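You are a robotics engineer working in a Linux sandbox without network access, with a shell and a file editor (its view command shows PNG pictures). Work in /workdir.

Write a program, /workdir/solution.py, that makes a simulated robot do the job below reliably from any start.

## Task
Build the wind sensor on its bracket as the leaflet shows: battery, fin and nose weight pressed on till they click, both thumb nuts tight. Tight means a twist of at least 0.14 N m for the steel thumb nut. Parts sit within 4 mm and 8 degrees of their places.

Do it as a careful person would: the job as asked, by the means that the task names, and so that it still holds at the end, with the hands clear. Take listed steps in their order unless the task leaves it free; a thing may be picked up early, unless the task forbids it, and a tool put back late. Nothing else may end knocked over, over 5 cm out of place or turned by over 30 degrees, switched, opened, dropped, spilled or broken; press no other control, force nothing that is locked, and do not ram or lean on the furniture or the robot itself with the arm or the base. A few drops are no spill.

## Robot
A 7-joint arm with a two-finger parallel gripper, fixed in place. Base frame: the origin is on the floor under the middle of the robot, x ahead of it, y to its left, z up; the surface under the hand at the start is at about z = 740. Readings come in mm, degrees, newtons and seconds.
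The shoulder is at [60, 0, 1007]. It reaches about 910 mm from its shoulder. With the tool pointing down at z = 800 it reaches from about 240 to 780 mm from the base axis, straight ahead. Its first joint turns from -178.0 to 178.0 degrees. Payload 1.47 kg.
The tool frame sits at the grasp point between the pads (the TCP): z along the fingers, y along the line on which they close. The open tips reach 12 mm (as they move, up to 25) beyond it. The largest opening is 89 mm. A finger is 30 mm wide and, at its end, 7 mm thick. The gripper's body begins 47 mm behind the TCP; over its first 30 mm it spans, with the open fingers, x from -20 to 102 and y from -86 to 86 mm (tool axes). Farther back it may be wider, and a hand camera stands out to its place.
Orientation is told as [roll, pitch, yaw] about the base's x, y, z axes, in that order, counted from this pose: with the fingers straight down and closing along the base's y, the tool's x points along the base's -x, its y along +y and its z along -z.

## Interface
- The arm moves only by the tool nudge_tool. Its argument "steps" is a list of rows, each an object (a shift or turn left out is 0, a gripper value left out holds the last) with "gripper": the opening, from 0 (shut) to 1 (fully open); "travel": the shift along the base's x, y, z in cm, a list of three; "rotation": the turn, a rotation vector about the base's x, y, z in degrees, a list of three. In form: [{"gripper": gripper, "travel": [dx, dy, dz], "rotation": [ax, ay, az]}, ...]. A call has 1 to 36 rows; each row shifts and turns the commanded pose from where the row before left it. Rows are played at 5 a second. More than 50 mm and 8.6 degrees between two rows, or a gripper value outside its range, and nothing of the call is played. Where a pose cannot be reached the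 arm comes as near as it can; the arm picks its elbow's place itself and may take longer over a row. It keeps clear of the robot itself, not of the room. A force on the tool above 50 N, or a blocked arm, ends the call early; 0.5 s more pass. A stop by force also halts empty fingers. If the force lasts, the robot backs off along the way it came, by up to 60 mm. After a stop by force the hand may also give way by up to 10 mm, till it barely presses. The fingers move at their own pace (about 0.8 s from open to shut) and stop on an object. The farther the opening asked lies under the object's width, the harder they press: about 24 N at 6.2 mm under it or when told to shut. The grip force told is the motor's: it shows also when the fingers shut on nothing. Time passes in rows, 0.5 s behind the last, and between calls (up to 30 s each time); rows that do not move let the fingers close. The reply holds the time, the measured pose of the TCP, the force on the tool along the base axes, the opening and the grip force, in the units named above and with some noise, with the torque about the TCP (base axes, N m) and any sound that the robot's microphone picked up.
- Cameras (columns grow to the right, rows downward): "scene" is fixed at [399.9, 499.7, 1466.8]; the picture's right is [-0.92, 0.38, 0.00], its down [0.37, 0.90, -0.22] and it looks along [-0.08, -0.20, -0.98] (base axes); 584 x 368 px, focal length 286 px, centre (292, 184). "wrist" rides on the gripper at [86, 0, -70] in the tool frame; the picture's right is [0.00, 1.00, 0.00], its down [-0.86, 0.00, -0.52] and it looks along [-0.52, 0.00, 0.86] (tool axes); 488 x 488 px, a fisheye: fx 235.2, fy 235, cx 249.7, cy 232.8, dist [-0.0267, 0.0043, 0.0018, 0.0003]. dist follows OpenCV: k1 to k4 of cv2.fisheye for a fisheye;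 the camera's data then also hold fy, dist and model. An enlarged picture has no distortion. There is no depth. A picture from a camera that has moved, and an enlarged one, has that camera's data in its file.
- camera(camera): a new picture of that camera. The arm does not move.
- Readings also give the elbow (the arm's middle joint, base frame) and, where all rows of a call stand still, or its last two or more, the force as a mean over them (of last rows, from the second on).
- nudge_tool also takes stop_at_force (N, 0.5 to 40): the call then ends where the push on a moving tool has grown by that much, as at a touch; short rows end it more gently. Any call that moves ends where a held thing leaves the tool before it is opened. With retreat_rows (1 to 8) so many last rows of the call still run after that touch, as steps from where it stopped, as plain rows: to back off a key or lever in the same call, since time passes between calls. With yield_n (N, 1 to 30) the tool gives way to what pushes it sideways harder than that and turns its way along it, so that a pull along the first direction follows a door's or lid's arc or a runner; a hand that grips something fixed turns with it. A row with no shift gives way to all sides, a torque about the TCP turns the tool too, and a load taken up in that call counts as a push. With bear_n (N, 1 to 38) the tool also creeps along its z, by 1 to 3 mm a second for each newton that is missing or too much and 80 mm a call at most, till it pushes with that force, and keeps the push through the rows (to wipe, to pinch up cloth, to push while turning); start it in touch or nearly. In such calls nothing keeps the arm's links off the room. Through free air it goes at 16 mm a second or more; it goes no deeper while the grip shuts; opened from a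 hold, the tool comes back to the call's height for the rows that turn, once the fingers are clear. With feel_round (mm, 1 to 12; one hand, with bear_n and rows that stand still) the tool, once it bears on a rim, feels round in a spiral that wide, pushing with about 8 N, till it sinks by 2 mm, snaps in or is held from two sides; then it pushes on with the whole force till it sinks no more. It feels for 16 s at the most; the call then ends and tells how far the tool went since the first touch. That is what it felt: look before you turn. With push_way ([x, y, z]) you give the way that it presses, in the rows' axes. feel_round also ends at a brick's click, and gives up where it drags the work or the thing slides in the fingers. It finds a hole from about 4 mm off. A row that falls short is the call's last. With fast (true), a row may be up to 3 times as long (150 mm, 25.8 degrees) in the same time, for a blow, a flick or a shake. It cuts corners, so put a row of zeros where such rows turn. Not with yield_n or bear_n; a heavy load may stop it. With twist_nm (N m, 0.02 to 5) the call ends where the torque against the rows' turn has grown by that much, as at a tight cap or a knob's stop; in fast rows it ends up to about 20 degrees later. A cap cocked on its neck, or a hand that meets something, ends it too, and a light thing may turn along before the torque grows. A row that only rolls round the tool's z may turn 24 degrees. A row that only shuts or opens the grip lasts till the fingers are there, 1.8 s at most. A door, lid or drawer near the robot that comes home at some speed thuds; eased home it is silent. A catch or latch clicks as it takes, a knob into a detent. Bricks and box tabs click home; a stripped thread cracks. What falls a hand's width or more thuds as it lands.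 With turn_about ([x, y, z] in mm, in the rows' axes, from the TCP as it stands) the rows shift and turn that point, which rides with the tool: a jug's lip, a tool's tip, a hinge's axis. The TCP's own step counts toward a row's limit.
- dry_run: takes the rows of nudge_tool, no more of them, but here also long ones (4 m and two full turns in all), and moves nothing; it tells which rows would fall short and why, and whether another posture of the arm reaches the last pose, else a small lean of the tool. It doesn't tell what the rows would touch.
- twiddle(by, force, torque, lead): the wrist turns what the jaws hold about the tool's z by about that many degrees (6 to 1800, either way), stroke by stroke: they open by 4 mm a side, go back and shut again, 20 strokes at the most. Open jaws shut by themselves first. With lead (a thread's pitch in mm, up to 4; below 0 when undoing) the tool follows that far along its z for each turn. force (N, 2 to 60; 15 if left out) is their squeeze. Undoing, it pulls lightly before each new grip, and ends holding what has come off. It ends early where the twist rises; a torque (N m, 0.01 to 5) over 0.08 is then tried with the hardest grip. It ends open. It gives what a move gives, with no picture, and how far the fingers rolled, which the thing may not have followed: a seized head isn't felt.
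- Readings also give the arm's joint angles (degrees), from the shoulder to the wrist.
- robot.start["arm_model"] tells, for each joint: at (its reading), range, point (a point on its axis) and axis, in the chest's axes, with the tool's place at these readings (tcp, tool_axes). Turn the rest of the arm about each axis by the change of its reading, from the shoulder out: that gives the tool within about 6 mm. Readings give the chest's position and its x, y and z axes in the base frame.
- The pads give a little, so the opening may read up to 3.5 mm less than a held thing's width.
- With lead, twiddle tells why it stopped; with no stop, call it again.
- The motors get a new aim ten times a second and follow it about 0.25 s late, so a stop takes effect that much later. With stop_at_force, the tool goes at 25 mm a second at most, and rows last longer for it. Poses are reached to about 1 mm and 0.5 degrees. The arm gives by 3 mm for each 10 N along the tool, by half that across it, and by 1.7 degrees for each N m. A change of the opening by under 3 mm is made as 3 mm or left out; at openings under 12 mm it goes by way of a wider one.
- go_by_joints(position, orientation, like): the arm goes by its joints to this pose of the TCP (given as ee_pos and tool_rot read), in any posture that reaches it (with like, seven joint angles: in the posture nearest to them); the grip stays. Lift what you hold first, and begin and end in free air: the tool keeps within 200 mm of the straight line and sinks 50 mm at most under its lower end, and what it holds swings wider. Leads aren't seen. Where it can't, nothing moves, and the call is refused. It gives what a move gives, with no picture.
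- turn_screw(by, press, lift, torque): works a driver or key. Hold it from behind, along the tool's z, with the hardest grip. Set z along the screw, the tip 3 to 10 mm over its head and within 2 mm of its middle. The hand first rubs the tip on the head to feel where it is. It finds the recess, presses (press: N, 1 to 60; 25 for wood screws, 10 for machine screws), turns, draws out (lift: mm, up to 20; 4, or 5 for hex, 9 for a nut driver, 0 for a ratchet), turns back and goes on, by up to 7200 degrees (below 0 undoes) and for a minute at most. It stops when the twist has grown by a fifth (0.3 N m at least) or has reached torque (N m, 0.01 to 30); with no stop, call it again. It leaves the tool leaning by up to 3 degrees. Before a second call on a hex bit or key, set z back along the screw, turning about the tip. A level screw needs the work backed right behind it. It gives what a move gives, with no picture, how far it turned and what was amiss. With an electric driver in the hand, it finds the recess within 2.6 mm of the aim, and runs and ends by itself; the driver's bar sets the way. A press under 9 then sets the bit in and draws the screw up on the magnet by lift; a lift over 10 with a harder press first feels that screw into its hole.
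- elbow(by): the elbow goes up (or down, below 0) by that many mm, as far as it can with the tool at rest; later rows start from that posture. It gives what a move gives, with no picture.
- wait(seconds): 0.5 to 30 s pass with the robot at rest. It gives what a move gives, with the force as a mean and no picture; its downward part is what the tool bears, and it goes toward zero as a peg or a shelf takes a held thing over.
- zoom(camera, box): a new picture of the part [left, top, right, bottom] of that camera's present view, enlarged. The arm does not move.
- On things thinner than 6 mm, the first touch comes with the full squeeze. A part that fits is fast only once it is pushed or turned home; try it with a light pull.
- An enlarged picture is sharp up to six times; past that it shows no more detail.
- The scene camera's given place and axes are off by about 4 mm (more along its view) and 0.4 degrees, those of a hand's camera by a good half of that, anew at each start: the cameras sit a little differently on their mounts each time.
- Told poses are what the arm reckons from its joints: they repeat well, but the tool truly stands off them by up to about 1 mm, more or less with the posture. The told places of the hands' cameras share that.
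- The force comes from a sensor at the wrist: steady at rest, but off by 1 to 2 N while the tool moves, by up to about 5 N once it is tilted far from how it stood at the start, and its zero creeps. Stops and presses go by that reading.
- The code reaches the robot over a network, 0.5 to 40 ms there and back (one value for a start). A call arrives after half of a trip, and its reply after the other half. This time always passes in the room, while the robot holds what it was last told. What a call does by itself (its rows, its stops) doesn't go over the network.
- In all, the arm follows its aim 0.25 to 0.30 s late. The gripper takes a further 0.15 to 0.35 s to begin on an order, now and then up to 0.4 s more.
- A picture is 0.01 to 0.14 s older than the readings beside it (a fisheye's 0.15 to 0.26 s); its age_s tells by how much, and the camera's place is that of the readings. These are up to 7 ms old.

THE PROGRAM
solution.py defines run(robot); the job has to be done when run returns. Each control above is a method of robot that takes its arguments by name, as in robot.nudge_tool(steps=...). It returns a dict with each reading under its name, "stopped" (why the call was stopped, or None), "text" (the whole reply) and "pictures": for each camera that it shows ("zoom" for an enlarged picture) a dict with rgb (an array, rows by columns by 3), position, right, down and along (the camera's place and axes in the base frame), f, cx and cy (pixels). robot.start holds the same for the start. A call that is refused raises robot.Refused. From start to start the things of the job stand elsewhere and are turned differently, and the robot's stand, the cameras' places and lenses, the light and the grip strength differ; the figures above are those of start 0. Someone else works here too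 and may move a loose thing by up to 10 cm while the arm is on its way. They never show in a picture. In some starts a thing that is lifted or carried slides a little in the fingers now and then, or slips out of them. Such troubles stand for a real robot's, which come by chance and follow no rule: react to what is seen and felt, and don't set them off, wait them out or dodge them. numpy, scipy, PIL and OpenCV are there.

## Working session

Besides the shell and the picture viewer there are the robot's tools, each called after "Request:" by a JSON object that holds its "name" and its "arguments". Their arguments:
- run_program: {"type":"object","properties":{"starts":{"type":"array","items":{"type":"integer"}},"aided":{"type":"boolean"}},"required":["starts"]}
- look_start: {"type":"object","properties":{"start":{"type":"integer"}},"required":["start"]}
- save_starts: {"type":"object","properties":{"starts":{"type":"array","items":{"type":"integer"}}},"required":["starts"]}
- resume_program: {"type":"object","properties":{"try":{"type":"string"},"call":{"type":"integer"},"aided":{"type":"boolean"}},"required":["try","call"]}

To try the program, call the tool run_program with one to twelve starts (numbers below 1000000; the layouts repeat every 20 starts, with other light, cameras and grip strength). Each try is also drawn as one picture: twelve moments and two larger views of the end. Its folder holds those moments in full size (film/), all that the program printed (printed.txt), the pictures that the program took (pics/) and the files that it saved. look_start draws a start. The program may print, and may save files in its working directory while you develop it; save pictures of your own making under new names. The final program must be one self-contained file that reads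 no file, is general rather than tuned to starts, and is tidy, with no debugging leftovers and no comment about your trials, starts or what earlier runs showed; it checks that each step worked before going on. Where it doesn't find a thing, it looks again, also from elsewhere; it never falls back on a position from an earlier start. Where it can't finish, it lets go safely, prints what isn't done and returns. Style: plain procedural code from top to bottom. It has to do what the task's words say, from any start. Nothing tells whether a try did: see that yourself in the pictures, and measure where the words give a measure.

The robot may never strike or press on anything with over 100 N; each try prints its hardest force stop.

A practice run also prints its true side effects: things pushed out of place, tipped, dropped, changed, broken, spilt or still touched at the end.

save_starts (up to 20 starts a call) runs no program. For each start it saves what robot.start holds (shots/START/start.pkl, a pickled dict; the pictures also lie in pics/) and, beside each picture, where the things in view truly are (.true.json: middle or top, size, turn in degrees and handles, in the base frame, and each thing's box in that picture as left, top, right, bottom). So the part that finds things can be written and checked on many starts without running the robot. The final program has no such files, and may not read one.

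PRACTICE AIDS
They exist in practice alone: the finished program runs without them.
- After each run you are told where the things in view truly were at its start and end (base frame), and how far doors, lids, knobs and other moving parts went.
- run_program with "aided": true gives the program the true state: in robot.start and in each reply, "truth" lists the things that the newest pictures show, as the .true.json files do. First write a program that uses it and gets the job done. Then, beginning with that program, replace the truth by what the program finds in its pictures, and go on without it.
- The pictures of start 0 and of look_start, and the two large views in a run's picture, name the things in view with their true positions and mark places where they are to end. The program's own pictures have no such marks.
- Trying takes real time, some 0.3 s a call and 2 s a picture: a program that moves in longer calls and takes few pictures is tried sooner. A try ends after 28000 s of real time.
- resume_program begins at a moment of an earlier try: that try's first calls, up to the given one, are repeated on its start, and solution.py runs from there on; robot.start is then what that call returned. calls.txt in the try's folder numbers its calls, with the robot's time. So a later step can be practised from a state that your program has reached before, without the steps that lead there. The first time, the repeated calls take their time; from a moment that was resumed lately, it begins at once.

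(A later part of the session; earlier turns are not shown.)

```bash
cd /workdir/dev; cat d_arm.py e_hand.py dbg.py build.sh
```

```text
from c_fit import *
# ---------------------------------------------------------------- the arm

FULL_OPENING = 88.8
POINTING_DOWN = turn(y=180)
CAMERA = shift(85.7, 0, -70) @ turn(y=-31.15) @ turn(z=90)

arm = SimpleNamespace(robot=None, pose=None, joints=None, opening=FULL_OPENING, reply=None, mount=np.eye(4),
                      held=None, in_hand=None, at_rest=False)
world = {}


class Trouble(Exception):
    """A step went wrong in a way that another try may put right."""


def note(reply):
    arm.reply, arm.joints, arm.opening = reply, np.array(reply["joint angles"], float), reply["width"]
    arm.pose, arm.at_rest = shift(*reply["ee_pos"]), False
    arm.pose[:3, :3] = Rotation.from_euler("xyz", reply["tool_rot"], degrees=True).as_matrix() @ POINTING_DOWN[:3, :3]
    return reply


def learn_arm(robot):
    arm.robot = robot
    note(robot.start)
    model, chest = robot.start["arm_model"], shift(*robot.start["chest position"])
    chest[:3, :3] = np.array(robot.start["chest axes"]).T
    arm.zero, arm.limits = np.array(model["at"]), np.array(model["range"]).T
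    arm.points, arm.axes = apply(chest, model["point"]), unit(np.array(model["axis"]) @ chest[:3, :3].T)
    arm.start = arm.aim = arm.pose
    arm.shoulder = arm.points[0]
    arm.lens = make_view(robot.start["pictures"]["wrist"])


def forward(joints):
    """The tool's pose, and a point and the axis of each joint."""
    turns = Rotation.from_rotvec(arm.axes * (joints - arm.zero)[:, None], degrees=True).as_matrix()
    R, t, points, axes = np.eye(3), np.zeros(3), np.zeros((7, 3)), np.zeros((7, 3))
    for i in range(7):
        points[i], axes[i] = R @ arm.points[i] + t, R @ arm.axes[i]
        R = R @ turns[i]
        t = points[i] - R @ arm.points[i]
    T = shift(*t)
    T[:3, :3] = R
    return T @ arm.start, points, axes


def solve_joints(T, joints):
    """Joint angles near these, with the elbow upright, that give the pose; None where out of reach."""
    joints = joints.copy()
    for _ in range(40):
        at, points, axes = forward(joints)
        error = np.r_[(T[:3, 3] - at[:3, 3]) / 300, np.radians(rotvec(T[:3, :3] @ at[:3, :3].T))]
        if norm(error) < 2e-3:
            bent = norm(points[5] - points[1]) < 646
            return joints if bent and (joints > arm.limits[0] + 3).all() and (joints < arm.limits[1] - 3).all() else None
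        J = np.c_[np.cross(axes, at[:3, 3] - points) / 300, axes].T * [1, 1, 0.15, 1, 1, 1, 1]
        step = J.T @ np.linalg.solve(J @ J.T + (1e-4 + 0.02 * error @ error) * np.eye(6), error)
        joints += np.degrees(step / max(1, 2.5 * abs(step).max())) * [1, 1, 0.15, 1, 1, 1, 1]
        joints[3] = max(joints[3], 26)
    return None


def azimuth(point):
    return heading(np.asarray(point) - arm.shoulder)


def reach_of(point):
    return norm((np.asarray(point) - arm.shoulder)[:2])


def tool_pose(point, yaw, lean=0.0, toward=0.0):
    """The tool at a point with its camera on the side away from yaw, its tip leaning toward a heading."""
    axis = np.array([np.sin(np.radians(toward)), -np.cos(np.radians(toward)), 0])
    return shift(*point) @ turn(*axis * lean) @ turn(z=yaw) @ POINTING_DOWN


def posture_for(T):
    """Joint angles for a pose, found by leaning and stretching from the upright tool; None where out of reach."""
    if norm(apply(T, [0, 0, -290]) - arm.shoulder) > 730:
        return None
    facing = azimuth(apply(T, [0, 0, -150]))
    lean = unit(np.cross(-UP, T[:3, 2])) * (180 - lean_of(T))
    level = turn(z=facing + 180) @ POINTING_DOWN
    first, unrolled = turn(*lean / 2) @ level, turn(*lean) @ level
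    unrolled[:3, 3] = T[:3, 3]
    first[:3, 3] = T[:3, 3] - unit((T[:3, 3] - arm.shoulder) * [1, 1, 0]) * max(0, reach_of(T[:3, 3]) - 620)
    joints = solve_joints(first, np.array([facing, 10.0, 0, 75, 0, 65, 0]))
    joints = None if joints is None else solve_joints(unrolled, joints)
    if joints is not None:
        joints[6] = wrap(joints[6] + offset(unrolled, T)[5])
        return joints if abs(joints[6]) < 168 else None


def obstacles(ignore=()):
    points = [apply(item.pose, item.model.skin) for name, item in world.items() if name not in ignore and name != arm.held]
    return np.vstack(points + [np.zeros((1, 3))])


def clearance(T, opening, points, joints=None, load=True):
    """The least distance from the hand, what it holds and the wrist to the table and the points."""
    solids = hand_solids(opening)
    local = apply(inverse(T), points)
    near = local[(abs(local - [25, 0, -80]) < [115, 115, 135]).all(1)]
    low = min(np.minimum(s.lo * T[2, :3], s.hi * T[2, :3]).sum() for s in solids) + T[2, 3]
    gaps = [30.0, -depth_in(solids, near).max(initial=-30), 3 * (low - TABLE)]
    if arm.held and load:
        model = world[arm.held].model
        local = apply(inverse(arm.in_hand), local)
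        gaps.append(-depth_in(model.solids, local[norm(local) < norm(model.skin).max() + 30]).max(initial=-30))
    if joints is not None:
        _, at, _ = forward(joints)
        flange = apply(T, [0, 0, -200])
        for centre in (flange, (flange + at[5]) / 2, at[5], 0.75 * at[5] + 0.25 * at[3], 0.5 * at[5] + 0.5 * at[3]):
            gaps.append(min(norm(points - centre).min(), centre[2] - TABLE) - 58)
    return min(gaps)


def rows_through(poses, opening=None):
    rows, last = [], arm.aim
    for T in poses:
        rows.append({"travel": ((T[:3, 3] - last[:3, 3]) / 10).tolist(),
                     "rotation": rotvec(T[:3, :3] @ last[:3, :3].T).tolist()})
        if opening is not None:
            rows[-1]["gripper"] = float(np.clip(opening / FULL_OPENING, 0, 1))
        last = T
    return rows


def between(A, B, step=25.0, swing=6.0):
    """Poses along the straight way from A to B."""
    v = offset(A, B)
    n = int(np.ceil(max(norm(v[:3]) / step, norm(v[3:]) / swing, 1e-3)))
    return [nudged(A, v * k / n) for k in range(1, n + 1)]


def play(poses, opening=None, **options):
    rows = rows_through(poses, opening)
    for first in range(0, len(rows), 36):
        reply = note(arm.robot.nudge_tool(steps=rows[first:first + 36], **options))
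        if reply["stopped"]:
            break
    arm.aim = poses[-1]
    lag = offset(arm.aim, arm.pose)
    if reply["stopped"] or "bear_n" in options or "yield_n" in options or norm(lag[:3]) > 4 or norm(lag[3:]) > 2:
        arm.aim = arm.pose
    return reply


def come_to_rest():
    """Pictures lag behind the readings, so the arm has to stand still before one is taken."""
    if not arm.at_rest:
        note(arm.robot.wait(seconds=0.6))
        arm.at_rest = True


def go_straight(T, step=25.0):
    if play(between(arm.aim, T, step))["stopped"]:
        raise Trouble("the hand met something")


def keeps_clear(way, points, room):
    """The way, as pairs of a pose and joint angles, has this much room; near its ends it may be tighter."""
    ends = [(T[:3, 3], clearance(T, arm.opening, points, joints) - 1) for T, joints in (way[0], way[-1])]
    for T, joints in way[1:-1]:
        wanted = min([room] + [gap + 0.1 * max(0, norm(T[:3, 3] - end) - 30) for end, gap in ends])
        if clearance(T, arm.opening, points, joints) < wanted:
            return False
    return True


def straight_way(A, joints, B):
    way = [(A, joints)]
    for T in between(A, B, 12, 4):
        joints = solve_joints(T, joints)
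        if joints is None or abs(joints - way[-1][1]).max() > 15:
            return None
        way.append((T, joints))
    return way


def joint_way(a, b):
    """The way of a move by the joints; None where the robot wouldn't take it as it is."""
    share = np.linspace(0, 1, int(abs((b - a) / [1.5, 1.5, 2, 1.5, 3, 3, 6]).max()) + 2)
    way = [(forward(joints)[0], joints) for joints in a + share[:, None] * (b - a)]
    path = np.array([T[:3, 3] for T, _ in way])
    chord = path[0] + share[:, None] * (path[-1] - path[0])
    return way if norm(path - chord).max() < 170 and path[:, 2].min() > min(path[0, 2], path[-1, 2]) - 40 else None


def ways_to(T):
    """Ways from here to T, simplest first, as legs that go straight or by the joints."""
    goal, v = posture_for(T), offset(arm.pose, T)
    if norm(v[:3]) < 130 and norm(v[3:]) < 30:
        yield [("straight", straight_way(arm.pose, arm.joints, T))]
    if goal is None:
        return
    for lift, top in itertools.product((0, 50, 110, 180), (None, 980, 1070)):
        raised = [shift(z=np.clip(low + lift - P[2, 3], 0, lift)) @ P for P, low in ((arm.pose, 860), (T, 860))]
        out, back = straight_way(arm.pose, arm.joints, raised[0]), straight_way(T, goal, raised[1])
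        if out and back:
            stops = [out[-1][1], back[-1][1]]
            if top:
                middle = (stops[0] + stops[1]) / 2
                over = posture_for(tool_pose(arm.shoulder * [1, 1, 0] + apply(turn(z=middle[0]), [470, 0, top]), middle[0] + 180))
                stops.insert(1, np.r_[over[:6], middle[6]])
            yield ([("straight", out)] + [("joints", joint_way(a, b)) for a, b in zip(stops, stops[1:])]
                   + [("straight", back[::-1])])


def follow(kind, way):
    T, joints = way[-1]
    if kind == "joints":
        angles = Rotation.from_matrix((T @ inverse(POINTING_DOWN))[:3, :3]).as_euler("xyz", degrees=True)
        reply = note(arm.robot.go_by_joints(position=T[:3, 3].tolist(), orientation=angles.tolist(), like=joints.tolist()))
        arm.aim = arm.pose if reply["stopped"] else T
    elif abs(offset(way[0][0], T)).max() > 0.01:
        reply = play(between(arm.aim, T))
    else:
        return
    if reply["stopped"]:
        raise Trouble(f"stopped on the way ({reply['stopped']})")


def travel(T, ignore=(), room=14.0):
    """Goes to T through free air."""
    points = obstacles(ignore)
    for legs in ways_to(T):
        if all(way for _, way in legs) and keeps_clear(sum((way for _, way in legs), []), points, room):
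            try:
                for leg in legs:
                    follow(*leg)
            except arm.robot.Refused as refusal:
                raise Trouble(f"the arm refuses the way ({refusal})")
            if norm(arm.pose[:3, 3] - T[:3, 3]) > 5:
                raise Trouble("the arm falls short")
            return
    raise Trouble("no free way for the hand")


# ---------------------------------------------------------------- looking

def hand_view(picture):
    """A view from the hand camera, tied to the tool's pose and corrected for how the camera sits."""
    view = make_view(picture)
    view.tool = view.pose @ inverse(CAMERA)
    view.tool[:3, 3] = arm.pose[:3, 3]
    view.told = view.tool @ CAMERA
    view.pose = view.told @ arm.mount
    view.blockers = [(hand_solids(arm.opening)[5:] + hand_solids(arm.opening)[:1], view.tool)]
    return view


def snap(points, margin=8.0):
    """An enlarged picture from the hand camera that takes in these points."""
    come_to_rest()
    arm.lens.pose = arm.pose @ CAMERA
    points = np.atleast_2d(points)
    pixels = project(arm.lens, points)
    half = np.ptp(pixels, axis=0).max() / 2 + margin * arm.lens.f / norm(points - arm.lens.pose[:3, 3]).min()
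    half = np.clip(half, 28, 150)
    middle = np.clip((pixels.min(0) + pixels.max(0)) / 2, half + 10, 478 - half)
    reply = arm.robot.zoom(camera="wrist", box=[int(round(v)) for v in np.r_[middle - half, middle + half]])
    view = hand_view(reply["pictures"]["zoom"])
    keep_view(view, reply)  # DBG
    return view


def looking_at(point, yaw, distance, lean=0.0, toward=0.0, slant=22.0):
    """The tool pose that has the point at this distance from the camera, slant degrees off the tool's z."""
    T = tool_pose(point, yaw, lean, toward)
    sight = np.array([-np.sin(np.radians(slant)), 0, np.cos(np.radians(slant))])
    return T @ shift(*-(CAMERA[:3, 3] + distance * sight))
from d_arm import *
# ---------------------------------------------------------------- measuring things

STANDING = (3, 3, 0.7, 0, 0, 5)
LOOSE = (3, 3, 3, 4, 4, 4)


def others_than(*names):
    return [(item.model.solids, item.pose) for name, item in world.items() if name not in names]


def carry_along():
    if arm.held:
        world[arm.held].pose = arm.pose @ arm.in_hand


def picture_of(name, margin=5.0):
    come_to_rest()
    carry_along()
    item = world[name]
    return snap(apply(item.pose, item.model.skin), margin)


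def measure(name, views, spread, reach=3.0):
    """Fits a thing to these views and keeps the pose; gives the fit's support."""
    item = world[name]
    spread = np.array(spread) * [1, 1, 1, 1, 1, item.model.symmetry > 0]
    pose, support = fit(item.model, item.pose, views, spread, reach, others_than(name))
    say('measure', name, [v.n for v in views], offset(item.pose, pose), 'support %.2f' % support)  # DBG
    item.pose = pose
    return support


def measure_in_hand():
    view = picture_of(arm.held)
    support = measure(arm.held, [view], LOOSE)
    arm.in_hand = inverse(arm.pose) @ world[arm.held].pose
    return support


# ---------------------------------------------------------------- gripping

def set_grip(opening):
    return play([arm.aim], opening)


def pinch(point, yaw, lean, width):
    """A grip from above on the upright line through a point, with the pads reaching down to that point.

    The fingers close along yaw + 90 and lean about that line.
    """
    aside = np.clip(lean / 3, -9, 9)
    lift = (15 - abs(aside)) * abs(np.sin(np.radians(lean)))
    tool = shift(*point) @ shift(z=lift) @ turn(z=yaw) @ POINTING_DOWN @ turn(y=lean) @ shift(aside, 0, -tip_of(width))
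    return SimpleNamespace(tool=tool, width=width, cost=abs(lean))


def feel_to(T, force, step=2.0, **options):
    """Goes straight toward T until it pushes with this force; gives the distance that is left."""
    play(between(arm.aim, T, step, 2), stop_at_force=force, **options)
    return norm(arm.pose[:3, 3] - T[:3, 3])
import pickle, time, os
VIEWS=[]; CALLS=[0]
def keep_view(view,reply):
    p=dict(reply["pictures"]["zoom"]); p.pop('rgb'); VIEWS.append(dict(pic=p,tool=arm.pose.copy(),opening=arm.opening,joints=arm.joints.copy(),mount=arm.mount.copy(),held=arm.held,in_hand=arm.in_hand,truth=reply.get('truth'),world={k:v.pose.copy() for k,v in world.items()}))
    view.n=len(VIEWS)-1
    pickle.dump(VIEWS,open('views.pkl','wb'))
np.set_printoptions(suppress=True,precision=2,linewidth=170)
class Logged:
    def __init__(s,r): s.r=r; s.start=r.start; s.Refused=r.Refused; s.f=open('log.txt','w'); s.t0=time.time()
    def __getattr__(s,k):
        def call(**a):
            rep=getattr(s.r,k)(**a); CALLS[0]+=1
            short={x:((len(y),np.round(np.sum([r.get('travel',[0,0,0]) for r in y],0)*10,2).tolist(),np.round(np.sum([r.get('rotation',[0,0,0]) for r in y],0),2).tolist()) if x=='steps' else np.round(y,2).tolist() if not isinstance(y,str) else y) for x,y in a.items()}
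            extra={x:y for x,y in rep.items() if x not in ('pictures','truth','text','time_s','ee_pos','tool_rot','wrist_force','moment','width','grasp_force','joint angles','elbow','chest position','chest axes') and y is not None and x[:6] not in('joints','stoppe') and 'times' not in x}; extra.update({'stopped':rep['stopped'][:70]} if rep.get('stopped') else {})
            words=[l for l in rep['text'].split('\n') if l.split(':')[0] not in rep and k!='zoom']
            print(CALLS[0],k,short,'t',rep.get('time_s'),'real %d'%(time.time()-s.t0),*([len(VIEWS)] if k=='zoom' else [rep.get(x) for x in ('ee_pos','tool_rot','wrist_force','moment','width','grasp_force','joint angles')]),extra,' | '.join(words),file=s.f,flush=True)
            return rep
        return call
def say(*a):
    print('[%d]'%CALLS[0],*a); print('#',*a,file=arm.robot.f,flush=True)
def checkpoint(tag,**more):
    a={k:v for k,v in vars(arm).items() if k not in('robot','reply')}
    pickle.dump((a,world,CALLS[0],more),open(f'state_{tag}.pkl','wb')); say('checkpoint',tag)
def restore(robot,run,tag):
    import glob
    a,w,CALLS[0],more=pickle.load(open(glob.glob(f'/workdir/runs/{run}*/state_{tag}.pkl')[0],'rb'))
    vars(arm).update(a); world.update(w)
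    for n,i in world.items(): i.model=globals()[n.rstrip(' 123').upper().replace(' ','_')]
    arm.robot=Logged(robot); note(robot.start); arm.aim=a.get('aim',arm.pose); return more
def from_truth(t):
    c,y=np.array(t['centre']),t['yaw']; foot=[c[0],c[1],t['foot_top_z'][0]]; n=t['name']
    if n=='wind cup': return 'cup',CUP,upright(c,y)@turn(y=-10.5)@turn(x=-90)@shift(-33,-5.5,-7)
    if n=='vane arm': return 'vane',VANE,upright(foot,y)@shift(-36)
    if n=='tail fin': return 'fin',FIN,upright(foot,y)@shift(-6,0,12)
    k,m={'bearing':('bearing',BEARING),'rotor hub':('hub',HUB),'nose weight':('nose',NOSE),'sensor battery':('battery',BATTERY),'steel thumb nut':('nut',NUT),'cup stand':('cup stand',CUP_STAND),'fin stand':('fin stand',FIN_STAND),'leaflet':('leaflet',LEAFLET)}[n]
    return k,m,upright(foot,y)
def seed0(robot):
    learn_arm(robot); arm.robot=Logged(robot); arm.mount=nudged(np.eye(4),[1.71,-0.52,1.24,0.07,-0.05,-0.31])
    world['bracket']=SimpleNamespace(model=BRACKET,pose=upright((530.5,347.7,740),-44.8)); world['leaflet']=SimpleNamespace(model=LEAFLET,pose=upright((709,602,740),-40))
    world['fin stand']=SimpleNamespace(model=FIN_STAND,pose=upright((772,163,740),-53))
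    for t in robot.start['truth']:
        k,m,T=from_truth(t)
        if k in('cup','bearing','nut'): k+=' %d'%(1+sum(n[:-2]==k for n in world))
        world[k]=SimpleNamespace(model=m,pose=T)
def told(name):
    t=[t for t in arm.robot.camera(camera='scene')['truth'] if name in t['name']]
    for x in t: say('truth',x['name'],apply(inverse(world['bracket'].pose),x['centre']),'yaw',wrap(x['yaw']-yaw_of(world['bracket'].pose)),'tilt',x['tilt'],x['foot_top_z'])
#!/bin/bash
cd /workdir/dev
for f in $(ls [a-m]_*.py) dbg.py "$@"; do grep -v '^from [a-m]_[a-z]* import \*' $f; echo; echo; done > ../solution.py
python3 -m py_compile ../solution.py
```

```bash
cd /workdir/dev; cat e3.py e4.py dv.py sv.py lay.py pf.py; ls ../runs ../shots ../pics
```

```text
def rel(): return offset(world['bracket'].pose,arm.pose@arm.in_hand)
def xpick(name,g,up=45,extra=14):
    item=world[name]; set_grip(min(88,g.width+extra))
    travel(item.pose@g.tool@shift(z=-up)); measure(name,[picture_of(name)],STANDING if name[:3]!='cup' else LOOSE)
    G=item.pose@g.tool; say('clear',clearance(G,arm.opening,obstacles([name]),posture_for(G)))
    home_in(G@shift(z=-12),.5); say('left',feel_to(G,6,4)); home_in(G,.3)
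    set_grip(0); say('width',arm.opening)
    arm.held,arm.in_hand=name,inverse(arm.pose)@item.pose
    play(between(arm.pose,shift(z=40)@arm.pose,10)); measure_in_hand(); say('in hand',offset(inverse(g.tool),arm.in_hand))
def xhover(seat,entry,focus):
    travel(shift(z=entry+15)@seat@inverse(arm.in_hand)); measure_in_hand()
    v=snap(apply(world['bracket'].pose,focus),4); measure('bracket',[v],(2,2,.5,0,0,0),2)
def xopen(width,up=45):
    carry_along(); set_grip(width); arm.held=None; play(between(arm.pose,arm.pose@shift(z=-up),10))
def best_yaw(name,point,width,yaws):
    o=[]
    for y in yaws:
        g=pinch(point,y,0,width); G=world[name].pose@g.tool; J=posture_for(G)
        if J is not None: o.append((min(clearance(G,min(88,width+14),obstacles([name]),J),12)-abs(J[6])/100,y))
    return pinch(point,max(o)[1],0,width)
def run(robot):
    seed0(robot); br=world['bracket']; vs=[]
    for y in (180,90,270,30):
        P=apply(br.pose,[0,0,70]); travel(looking_at(P,azimuth(P)+y,230))
        vs+=[snap(apply(br.pose,p),5) for p in ([[-24,-17,55],[24,17,55],[24,-17,43],[-24,17,43]],[[-140,0,56],[-100,0,56],[-120,20,56],[-120,-20,56],[-120,0,107]],[[140,0,90],[100,0,90],[120,20,90],[120,-20,90],[120,0,141]])]
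    measure('bracket',vs,STANDING)
    checkpoint('a')
    xpick('battery',best_yaw('battery',(0,0,15),22,(0,180)))
    s=0 if posture_for(br.pose@shift(z=43)@inverse(arm.in_hand)) is not None else 180
    seat=lambda:br.pose@shift(z=43)@turn(z=s)
    xhover(seat(),12.5,[[-24,-17,55],[24,17,55],[24,-17,43],[-24,17,43]])
    goal=seat()@inverse(arm.in_hand); home_in(shift(z=16)@goal); say(rel())
    for k in range(3):
        feel_to(shift(z=-2)@goal,5,1); say(rel(),arm.reply['wrist_force'])
    for f in (10,18,26):
        play([arm.pose]*8,bear_n=f); say(rel(),arm.reply['wrist_force'])
    measure_in_hand(); xopen(36); measure('battery',[picture_of('battery')],LOOSE); say(offset(br.pose,world['battery'].pose)); told('batt')
    checkpoint('b')
    for name,x,z,tip,g in (('bearing 1',-120,45,106.8,(13.5,22)),('bearing 2',120,79,140.8,(13.5,22)),('hub',-120,67,106.8,(15.5,18))):
        xpick(name,best_yaw(name,(0,0,g[0]),g[1],range(0,360,30)))
        P=apply(br.pose,[x,0,z]); s=wrap(azimuth(P)+180-yaw_of(br.pose@inverse(arm.in_hand)@POINTING_DOWN))
        if name=='hub': s=round(s/120)*120
        seat=lambda:br.pose@shift(x,0,z)@turn(z=s)
        xhover(seat(),tip-z,[[x-20,0,tip-50],[x+20,0,tip-50],[x,20,tip-50],[x,-20,tip-50],[x,0,tip]])
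        goal=seat()@inverse(arm.in_hand); home_in(shift(z=tip-z+3)@goal); say(rel())
        feel_to(shift(z=tip-z-8)@goal,5,1); say(rel(),arm.reply['wrist_force'])
        feel_to(shift(z=-2)@goal,6,2); say(rel(),arm.reply['wrist_force'])
        play([arm.pose]*8,bear_n=10); say(rel(),arm.reply['wrist_force'])
        measure_in_hand(); xopen(36,60); measure(name,[picture_of(name)],LOOSE); say(offset(br.pose,world[name].pose)); told(name[:3])
        checkpoint(name[0]+name[-1])
def xpick(name,g,up=45,extra=14):
    item=world[name]; set_grip(min(88,g.width+extra))
    travel(item.pose@g.tool@shift(z=-up)); measure(name,[picture_of(name)],STANDING if name[:3]!='cup' else LOOSE)
    G=item.pose@g.tool; say('clear',clearance(G,arm.opening,obstacles([name]),posture_for(G)))
    play(between(arm.aim,G@shift(z=-25))); say('left',feel_to(G,6,4))
    set_grip(0); say('width',arm.opening)
    arm.held,arm.in_hand=name,inverse(arm.pose)@item.pose
    play(between(arm.aim,shift(z=40)@arm.aim,10)); measure_in_hand(); say('in hand',offset(inverse(g.tool),arm.in_hand))
def xopen(width,up=45):
    carry_along(); set_grip(width); arm.held=None; play(between(arm.aim,arm.aim@shift(z=-up),10))
def rim_grip(tilt,spin,lean,flip,aside):
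    R=turn(y=spin)@turn(x=-tilt)@turn(x=-90)@turn(y=lean)@turn(z=flip)
    n=apply(turn(y=spin)@turn(x=-tilt),UP); width=20*(1+np.cos(np.radians(tilt)))
    M=BOWL.centre+10*(n-unit(n*[1,0,1]))
    return SimpleNamespace(tool=shift(*M)@R@shift(aside,0,10*np.sin(np.radians(tilt))+4-tip_of(width)),width=width,cost=0,key=(tilt,spin,lean,flip,aside))
def room(G,w,pts):
    J=posture_for(G)
    return -99 if J is None else clearance(G,w,pts,J)
def turn_hub(by,k):
    hub=world['hub']; best=None
    for y in (range(0,360,30) if k==0 else (0,180)):
      for j in range(max(k,1)):
        G=hub.pose@pinch((0,0,17),y,0,18).tool if k==0 else world['cup %d'%(j+1)].pose@pinch((9,0,3),y,0,12).tool
        R=hub.pose@turn(z=by)@inverse(hub.pose); a,b=posture_for(G),posture_for(R@G)
        if a is not None and b is not None and abs(a[6]-b[6]-by)<40 and (best is None or abs(a[6])+abs(b[6])-50*j<best[0]): best=(abs(a[6])+abs(b[6])-50*j,G,j)
    G=best[1]; set_grip(30 if k==0 else 22); travel(G@shift(z=-40)); name='hub' if k==0 else 'cup %d'%(best[2]+1)
    G=inverse(world[name].pose)@G; measure(name,[picture_of(name)],LOOSE); G=world[name].pose@G
    say('left',feel_to(G,6,4)); set_grip(0); say(arm.reply['wrist_force'])
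    if k: play([arm.aim]*6,bear_n=6); say('pressed',offset(G,arm.pose))
    n=int(abs(by)/6)+1; G=arm.aim
    play([hub.pose@turn(z=by*i/n)@inverse(hub.pose)@G for i in range(1,n+1)]); say(arm.reply['wrist_force'],arm.reply['moment'])
    R=hub.pose@turn(z=by)@inverse(hub.pose)
    for m in ['hub']+['cup %d'%(j+1) for j in range(k)]: world[m].pose=R@world[m].pose
    xopen(30 if k==0 else 22); measure('hub',[picture_of('hub')],(1,1,1,1,1,5))
def run(robot):
    restore(robot,'009','hb'); br=world['bracket']; br.pose=upright((530.3,347.3,740.3),-44.5); hub=world['hub']; hub.pose=br.pose@shift(-120,0,68)
    for k in range(3):
        name='cup %d'%(k+1); item=world[name]; pts=obstacles([name]); mounted=['hub']+['cup %d'%(j+1) for j in range(k)]
        still=obstacles([name]+mounted); rotor=np.vstack([apply(world[m].pose,world[m].model.skin) for m in mounted]); out=[]
        for tilt,spin,lean,flip,aside in itertools.product((0,10),(-15,0,15),(-30,-15,0,15),(0,180),(0,)):
            g=rim_grip(tilt,spin,lean,flip,aside); a=room(item.pose@g.tool,52,pts); G=hub.pose@SOCKETS[k]@g.tool; b=clearance(G,52,rotor)
            if min(a,b)<2: continue
            for by in range(-180,180,15):
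                G=hub.pose@turn(z=by)@SOCKETS[k]@g.tool; c=room(G,52,still)
                if c>3: out.append((-min(a,8)-min(b,8)-min(c,15)+abs(spin)/10+abs(wrap(heading(G[:3,2])-azimuth(G[:3,3])))/10+abs(posture_for(G)[6])/50,by,g,a,b,c))
        out.sort(key=lambda o:o[0]); say([(o[1],o[2].key,np.round(o[3:],1).tolist()) for o in out[:8]],len(out))
        if not out: break
        _,by,g=out[0][:3]; turn_hub(by,k); checkpoint('t%d'%k)
        xpick(name,g,extra=12)
        seat=lambda:hub.pose@SOCKETS[k]
        travel(shift(z=11+15)@seat()@inverse(arm.in_hand)); measure_in_hand(); v=picture_of('hub'); measure('hub',[v],(1.5,1.5,1.5,.5,.5,4))
        goal=seat()@inverse(arm.in_hand); play(between(arm.aim,shift(z=14)@goal)); rel=lambda:offset(seat(),arm.pose@arm.in_hand); say(rel())
        measure_in_hand(); say(rel())
        feel_to(shift(z=-1)@goal,3,1); say(rel(),arm.reply['wrist_force'])
        for opt in ([dict(bear_n=5,yield_n=1),dict(bear_n=9,yield_n=1)],[dict(bear_n=5),dict(bear_n=9)],[dict(bear_n=8,feel_round=2),dict(bear_n=9)])[k]:
            play([arm.aim]*8,push_way=[0,0,-1],**opt); say(opt,rel(),arm.reply['wrist_force'],arm.reply['moment'])
        measure_in_hand(); say(rel())
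        xopen(52,40); measure(name,[picture_of(name)],LOOSE); say(offset(seat(),item.pose)); told('cup'); checkpoint('c%d'%k)
import sys; sys.path.insert(0,'/workdir/dev')
from d_arm import *
import tri,glob,pickle
np.set_printoptions(suppress=True,precision=2,linewidth=170)
def views(run,mount=np.eye(4)):
    out={}
    for f in sorted(glob.glob(f'/workdir/runs/{run}*/pics/*zoom.json')):
        n=int(f.split('/')[-1][:3]); out[n]=make_view(tri.load(run,n)); out[n].n=n; out[n].pose=out[n].told@mount
    return out
def overlay(view,items,gamma=.7,up=1,others=()):
    im=(255*(view.rgb/255)**gamma).astype(np.uint8); im=cv2.resize(im,None,fx=up,fy=up,interpolation=cv2.INTER_CUBIC)
    for m,T in items:
        e=visible_edges(m,T,view,others)
        for u in project(view,apply(T,e[:,:3])): cv2.circle(im,tuple((((u+.5)*up-.5)*16).astype(int)),14,(0,255,0),-1,cv2.LINE_AA,4)
    cv2.putText(im,str(getattr(view,'n','')),(3,14),0,.5,(255,0,255))
    return im
def ortho(view,T,xr,yr,s,gamma=.6,grid=5):
    X,Y=np.meshgrid(np.arange(*xr,1/s),np.arange(yr[1],yr[0],-1/s))
    im=sample(view.rgb,project(view,apply(T,np.stack([X,Y,0*X],-1))))
    im=(255*(im/255)**gamma).astype(np.uint8); g=im.copy()
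    for x in range(int(np.ceil(xr[0]/grid))*grid,int(xr[1])+1,grid):
        u=int(round((x-xr[0])*s)); cv2.line(g,(u,0),(u,9999),(0,255,0) if x==0 else (255,255,0))
        if x%(2*grid)==0: cv2.putText(im,str(x),(u+1,10),0,.35,(255,0,255)); cv2.putText(g,str(x),(u+1,10),0,.35,(255,0,255))
    for y in range(int(np.ceil(yr[0]/grid))*grid,int(yr[1])+1,grid):
        u=int(round((yr[1]-y)*s)); cv2.line(g,(0,u),(9999,u),(0,255,0) if y==0 else (255,255,0))
        if y%(2*grid)==0: cv2.putText(im,str(y),(0,u-1),0,.35,(255,0,255)); cv2.putText(g,str(y),(0,u-1),0,.35,(255,0,255))
    return cv2.addWeighted(im,.7,g,.3,0)
def sheet(ims,cols,name):
    h=max(i.shape[0] for i in ims); w=max(i.shape[1] for i in ims)
    W=np.zeros((h*(-(-len(ims)//cols)),w*cols,3),np.uint8)
    for k,i in enumerate(ims): W[k//cols*h:k//cols*h+i.shape[0],k%cols*w:k%cols*w+i.shape[1]]=i
    cv2.imwrite(f'/workdir/pics/{name}.png',W[...,::-1])
def per_edge(model,T,vs,width=.8):
    "offset (dx,dy,dz,grow) per edge curve"
    for k,e in enumerate(model.edges+model.rounds):
        rnd=k>=len(model.edges)
        m1=thing(model.solids,[] if rnd else [e],[e] if rnd else [])
        ms=[m for m in (edge_matches(m1,T,v,width*1.5) for v in vs) if m]
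        if not ms: print(k,'unseen'); continue
        c=e.centre if rnd else e[:,:3].mean(0); ext=np.ones(3)*e.radius if rnd else np.maximum(abs(e[:,:3]-c).max(0),1e-3)
        P=[m.points.copy() for m in ms]
        def errors(u):
            o=[]
            for m,p in zip(ms,P):
                m.points=p+u[:3]+(p-c)/ext*u[3:]*(ext>.1)*(e.round_in if rnd else 1); o.append(edge_errors(m,T))
            return np.vstack(o)
        st=np.vstack([m.strength for m in ms]); v=np.zeros(6)
        for w in (width,.5,.3): v=settle(errors,st,np.ones(6),v,w)
        er=errors(v); sup=((abs(er)<.3)*(st>.1)).max(1).mean()
        print(k,'round' if rnd else 'edge','c',c,'half',ext,'shift',v[:3],'grow',v[3:],'n',len(st),'sup %.2f'%sup)
def bundle(model,T,groups,spread,free_xy=True,widths=(1.,.6,.4,.3),names=None):
    "joint per-group pose and per-edge shift/grow"
    items=model.edges+model.rounds; ne=len(items); G=len(groups)
    v=np.zeros(6*G+6*ne); sp=np.r_[np.tile(spread,G),np.zeros(6*ne)]
    info=[]
    for k,e in enumerate(items):
        rnd=k>=len(model.edges)
        c=e.centre if rnd else (e[:,:3].max(0)+e[:,:3].min(0))/2; ext=e.round_in*e.radius if rnd else abs(e[:,:3]-c).max(0)
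        circ=rnd or (abs(ext[0]-ext[1])<.1*ext[0] and norm(e[:,:2]-c[:2]).std()<.05*ext[0])
        info.append((c,ext,circ,rnd))
        s=sp[6*G+6*k:6*G+6*k+6]
        s[:2]=.5*free_xy; s[2]=0 if rnd else .7; s[3:]=(ext>.1)*.7
        if circ: s[4:]=0
    def de(k,p,u):
        c,ext,circ,rnd=info[k]; g=u[3:]*1 if not circ else np.ones(3)*u[3]
        return p+u[:3]+(p-c)/np.maximum(ext,1e-3)*g*(ext>.1)
    for w in widths:
        M=[]
        for g,vs in enumerate(groups):
            Tg=nudged(T,v[6*g:6*g+6])
            for view in vs:
                eye=apply(inverse(Tg),view.pose[:3,3]); ed=[];ids=[];raw=[]
                for k,e in enumerate(items):
                    e=visible_edges(thing(model.solids,[] if info[k][3] else [e],[e] if info[k][3] else []),Tg,view)
                    raw.append(e[:,:3].copy()); e[:,:3]=de(k,e[:,:3],v[6*G+6*k:][:6]); ed.append(e); ids.append(np.full(len(e),k))
                ed=np.vstack(ed)
                if len(ed)<4: continue
                import c_fit; old=c_fit.visible_edges; c_fit.visible_edges=lambda *a:ed
                m=edge_matches(model,Tg,view,1.5*w); c_fit.visible_edges=old
                m.raw=np.vstack(raw); m.ids=np.concatenate(ids); m.g=g; M.append(m)
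        C=np.array([i[0] for i in info]); E=np.array([i[1] for i in info]); circ=np.array([i[2] for i in info])
        def errors(u):
            U=u[6*G:].reshape(-1,6); Gr=np.where(circ[:,None],U[:,3:4],U[:,3:])*(E>.1)/np.maximum(E,1e-3); Ts=[nudged(T,u[6*g:6*g+6]) for g in range(G)]; o=[]
            for m in M:
                m.points=m.raw+U[m.ids,:3]+(m.raw-C[m.ids])*Gr[m.ids]; o.append(edge_errors(m,Ts[m.g]))
            return np.vstack(o)
        st=np.vstack([m.strength for m in M]); v=settle(errors,st,sp,v,w)
    er=errors(v); ids=np.concatenate([m.ids for m in M]); sup=((abs(er)<.25)*(st>.1)).max(1)
    for g in range(G): print('group',groups[g][0].n,v[6*g:6*g+6])
    for k in range(ne):
        c,ext,circ,rnd=info[k]; u=v[6*G+6*k:][:6]
        if rnd: print(k,'round',items[k].lo[2],items[k].hi[2],'c',c+u[:3],'r %.2f'%(items[k].radius+u[3]),end=' ')
        elif circ: print(k,'circle c',c+u[:3],'r %.2f'%(norm(items[k][:,:2]-c[:2]).mean()+u[3]),'d',u[[0,1,2,3]],end=' ')
        else: print(k,'edge lo',c+u[:3]-ext-u[3:],'hi',c+u[:3]+ext+u[3:],'d',u,end=' ')
        print('n',(ids==k).sum(),'sup %.2f'%(sup[ids==k].mean() if (ids==k).any() else 0))
    return [nudged(T,v[6*g:6*g+6]) for g in range(G)]

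def runviews(run,mount=None,only=None):
    d=glob.glob(f'/workdir/runs/{run}*')[0]; V=pickle.load(open(d+'/views.pkl','rb')); fs=sorted(glob.glob(d+'/pics/*zoom.png'))[-len(V):]; out=[]
    for k,(v,f) in enumerate(zip(V,fs)):
        if only is not None and k not in only: out.append(None); continue
        arm.pose=v['tool']; arm.opening=v['opening']; arm.mount=v['mount'] if mount is None else mount
        w=hand_view({**v['pic'],'rgb':cv2.imread(f)[...,::-1]}); w.n=k; w.name=v.get('name'); w.rec=v; out.append(w)
    return out
"sv.py run first last [names] : overlays of the world as known after each view"
from dv import *
import b_models as M
run=sys.argv[1]; ks=eval('list('+sys.argv[2]+')'); V=runviews(run,only=ks); allr=pickle.load(open(glob.glob(f'/workdir/runs/{run}*')[0]+'/views.pkl','rb'))
def model(n): return getattr(M,n.rstrip(' 123').upper().replace(' ','_'))
ims=[]
for k in ks:
    v=V[k]; W=dict(v.rec['world']); W.update(v.rec.get('after',{}))
    items={n:(model(n),T) for n,T in W.items() if model(n).edges}
    im=(255*(v.rgb/255)**.55).astype(np.uint8)
    if len(sys.argv)<4 or sys.argv[3]!='raw':
      for n,(m,T) in items.items():
        e=visible_edges(m,T,v,[(a.solids,b) for o,(a,b) in items.items() if o!=n])
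        for u in project(v,apply(T,e[:,:3])): cv2.circle(im,tuple((u*16).astype(int)),12,(0,255,0),-1,cv2.LINE_AA,4)
    cv2.putText(im,str(k),(3,14),0,.5,(255,0,255)); ims.append(im)
sheet(ims,min(4,len(ims)) if len(ims)<=16 else 5,'m1')
import json,pickle,numpy as np
def truth(s):
    out=[]
    for c in ('scene','wrist'):
        for t in json.load(open(f'/workdir/shots/{s}/pics/000_{c}.true.json'))['things']:
            if not any(o['name']==t['name'] and o['centre']==t['centre'] for o in out): out.append(t)
    return out
if __name__=='__main__':
  import cv2
  W=np.full((4*420,5*400,3),255,np.uint8)
  for s in range(20):
    T=truth(s); d=pickle.load(open(f'shots/{s}/start.pkl','rb'))
    odd=[(t['name'],t['centre'],t['tilt'],t['foot_top_z']) for t in T if (t['name']=='wind cup' and (t['centre'][2]!=748 or t['tilt']!=90)) or (t['name']!='wind cup' and t['tilt']!=0)]
    far=max(T,key=lambda t:np.hypot(t['centre'][0]-60,t['centre'][1])*(t['name'] not in('leaflet',)))
    near=min(T,key=lambda t:np.hypot(t['centre'][0]-60,t['centre'][1]))
    print(s,len(T),d['ee_pos'],d['tool_rot'],d['arm_model']['point'][0],d['chest position'][2],'far',far['name'],round(np.hypot(far['centre'][0]-60,far['centre'][1])),'near',round(np.hypot(near['centre'][0]-60,near['centre'][1])),odd, [(t['centre'],t['yaw']) for t in T if t['name'] in('cup stand','leaflet')], round(d['pictures']['wrist']['f']))
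    im=W[(s//5)*420:(s//5+1)*420,(s%5)*400:(s%5+1)*400]
    f=lambda x,y:(int(220-y*.25),int(340-x*.3*.25/.3))
    cv2.circle(im,f(60,0),int(720*.25),(200,200,200)); cv2.circle(im,f(60,0),10,(0,0,0)); cv2.putText(im,str(s),(10,30),0,1,(0,0,0))
    for t in T:
        a=np.radians(t['yaw']); u=np.array([np.cos(a),np.sin(a)]);v=np.array([-u[1],u[0]]); c=np.array(t['centre'][:2]); sx,sy=t['size'][:2]
        if t['name']=='wind cup': sy=40
        P=np.array([f(*(c+u*i*sx/2+v*j*sy/2)) for i,j in((1,1),(1,-1),(-1,-1),(-1,1))])
        cv2.polylines(im,[P],True,{'wind cup':(0,0,0),'tail fin':(0,0,255),'sensor battery':(255,0,0),'nose weight':(0,160,255),'cup stand':(0,80,160)}.get(t['name'],(100,130,100)))
  cv2.imwrite('pics/lay.png',W)
"parametric bundle: builder(p)->model ; every view gets its own pose offset"
from dv import *
import c_fit,a_geom
def pfit(builder,p0,items,spread,widths=(1.,.7,.5,.35,.3),prior=.7,others=()):
    names=list(p0); p=np.array([p0[k] for k in names],float); poses=[T for T,_ in items]
    counts=[]; 
    for w in widths:
        m=builder(SimpleNamespace(**dict(zip(names,p))))
        def pts(mod,eye): return np.vstack(mod.edges+[silhouette(s,eye) for s in mod.rounds])
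        pert=[builder(SimpleNamespace(**dict(zip(names,p+.02*np.eye(len(p))[i])))) for i in range(len(p))]
        rowsA=[];E=[];S=[]
        for g,(T,(_,v)) in enumerate(zip(poses,items)):
            mt=edge_matches(m,T,v,1.5*w,others)
            if mt is None: continue
            eye=apply(inverse(T),v.pose[:3,3]); P=mt.points.copy(); e0=edge_errors(mt,T); A=np.zeros((len(P),len(p)+6*len(items)))
            from scipy.spatial import cKDTree
            base=pts(m,eye); idx=cKDTree(base[:,:3]).query(P)[1]
            for i,q in enumerate(pert):
                Q=pts(q,eye)
                if len(Q)==len(base): d=Q[idx,:3]-P
                else:
                    j=cKDTree(Q[:,:3]).query(P)[1]; d=Q[j,:3]-P; d-=Q[j,3:]*(d*Q[j,3:]).sum(1)[:,None]; d[norm(d)>.06]=0
                if abs(d).max()>.1: d[norm(d)>.1]=0
                mt.points=P+d; A[:,i]=(e0-edge_errors(mt,T))[:,0]/.02
            mt.points=P
            for i in range(6): A[:,len(p)+6*g+i]=(e0-edge_errors(mt,nudged(T,.02*np.eye(6)[i])))[:,0]/.02
            rowsA.append(A);E.append(e0);S.append(mt.strength)
        A=np.vstack(rowsA);E=np.vstack(E);S=np.vstack(S)
        v=settle(lambda u:E-(A@u)[:,None],S,np.r_[np.full(len(p),prior),np.tile(spread,len(items))],np.zeros(A.shape[1]),w)
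        p+=v[:len(p)]; poses=[nudged(T,v[len(p)+6*g:][:6]) for g,T in enumerate(poses)]
    r=E-(A@v)[:,None]; print('sup %.2f'%((abs(r)<.2)*(S>.1)).max(1).mean(),', '.join('%s=%.2f'%x for x in zip(names,p)))
    return builder(SimpleNamespace(**dict(zip(names,p)))),poses
def prefit(m,T,v,sp=(2,2,2,1,1,2)): return fit(m,T,[v],sp,2.5)[0],v
M0=nudged(np.eye(4),[1.71,-0.52,1.24,0.07,-0.05,-0.31])
../pics:
all0.png
all1.png
gr.png
lay.png
leaf.png
m1.png
m2.png

../runs:
002_start1
003_start1
004_start0
005_start0
006_start0
007_start0
008_start0
009_start0
010_start0
011_start0
012_start0

../shots:
0
1
10
11
12
13
14
15
16
17
18
19
2
3
4
5
6
7
8
9
```

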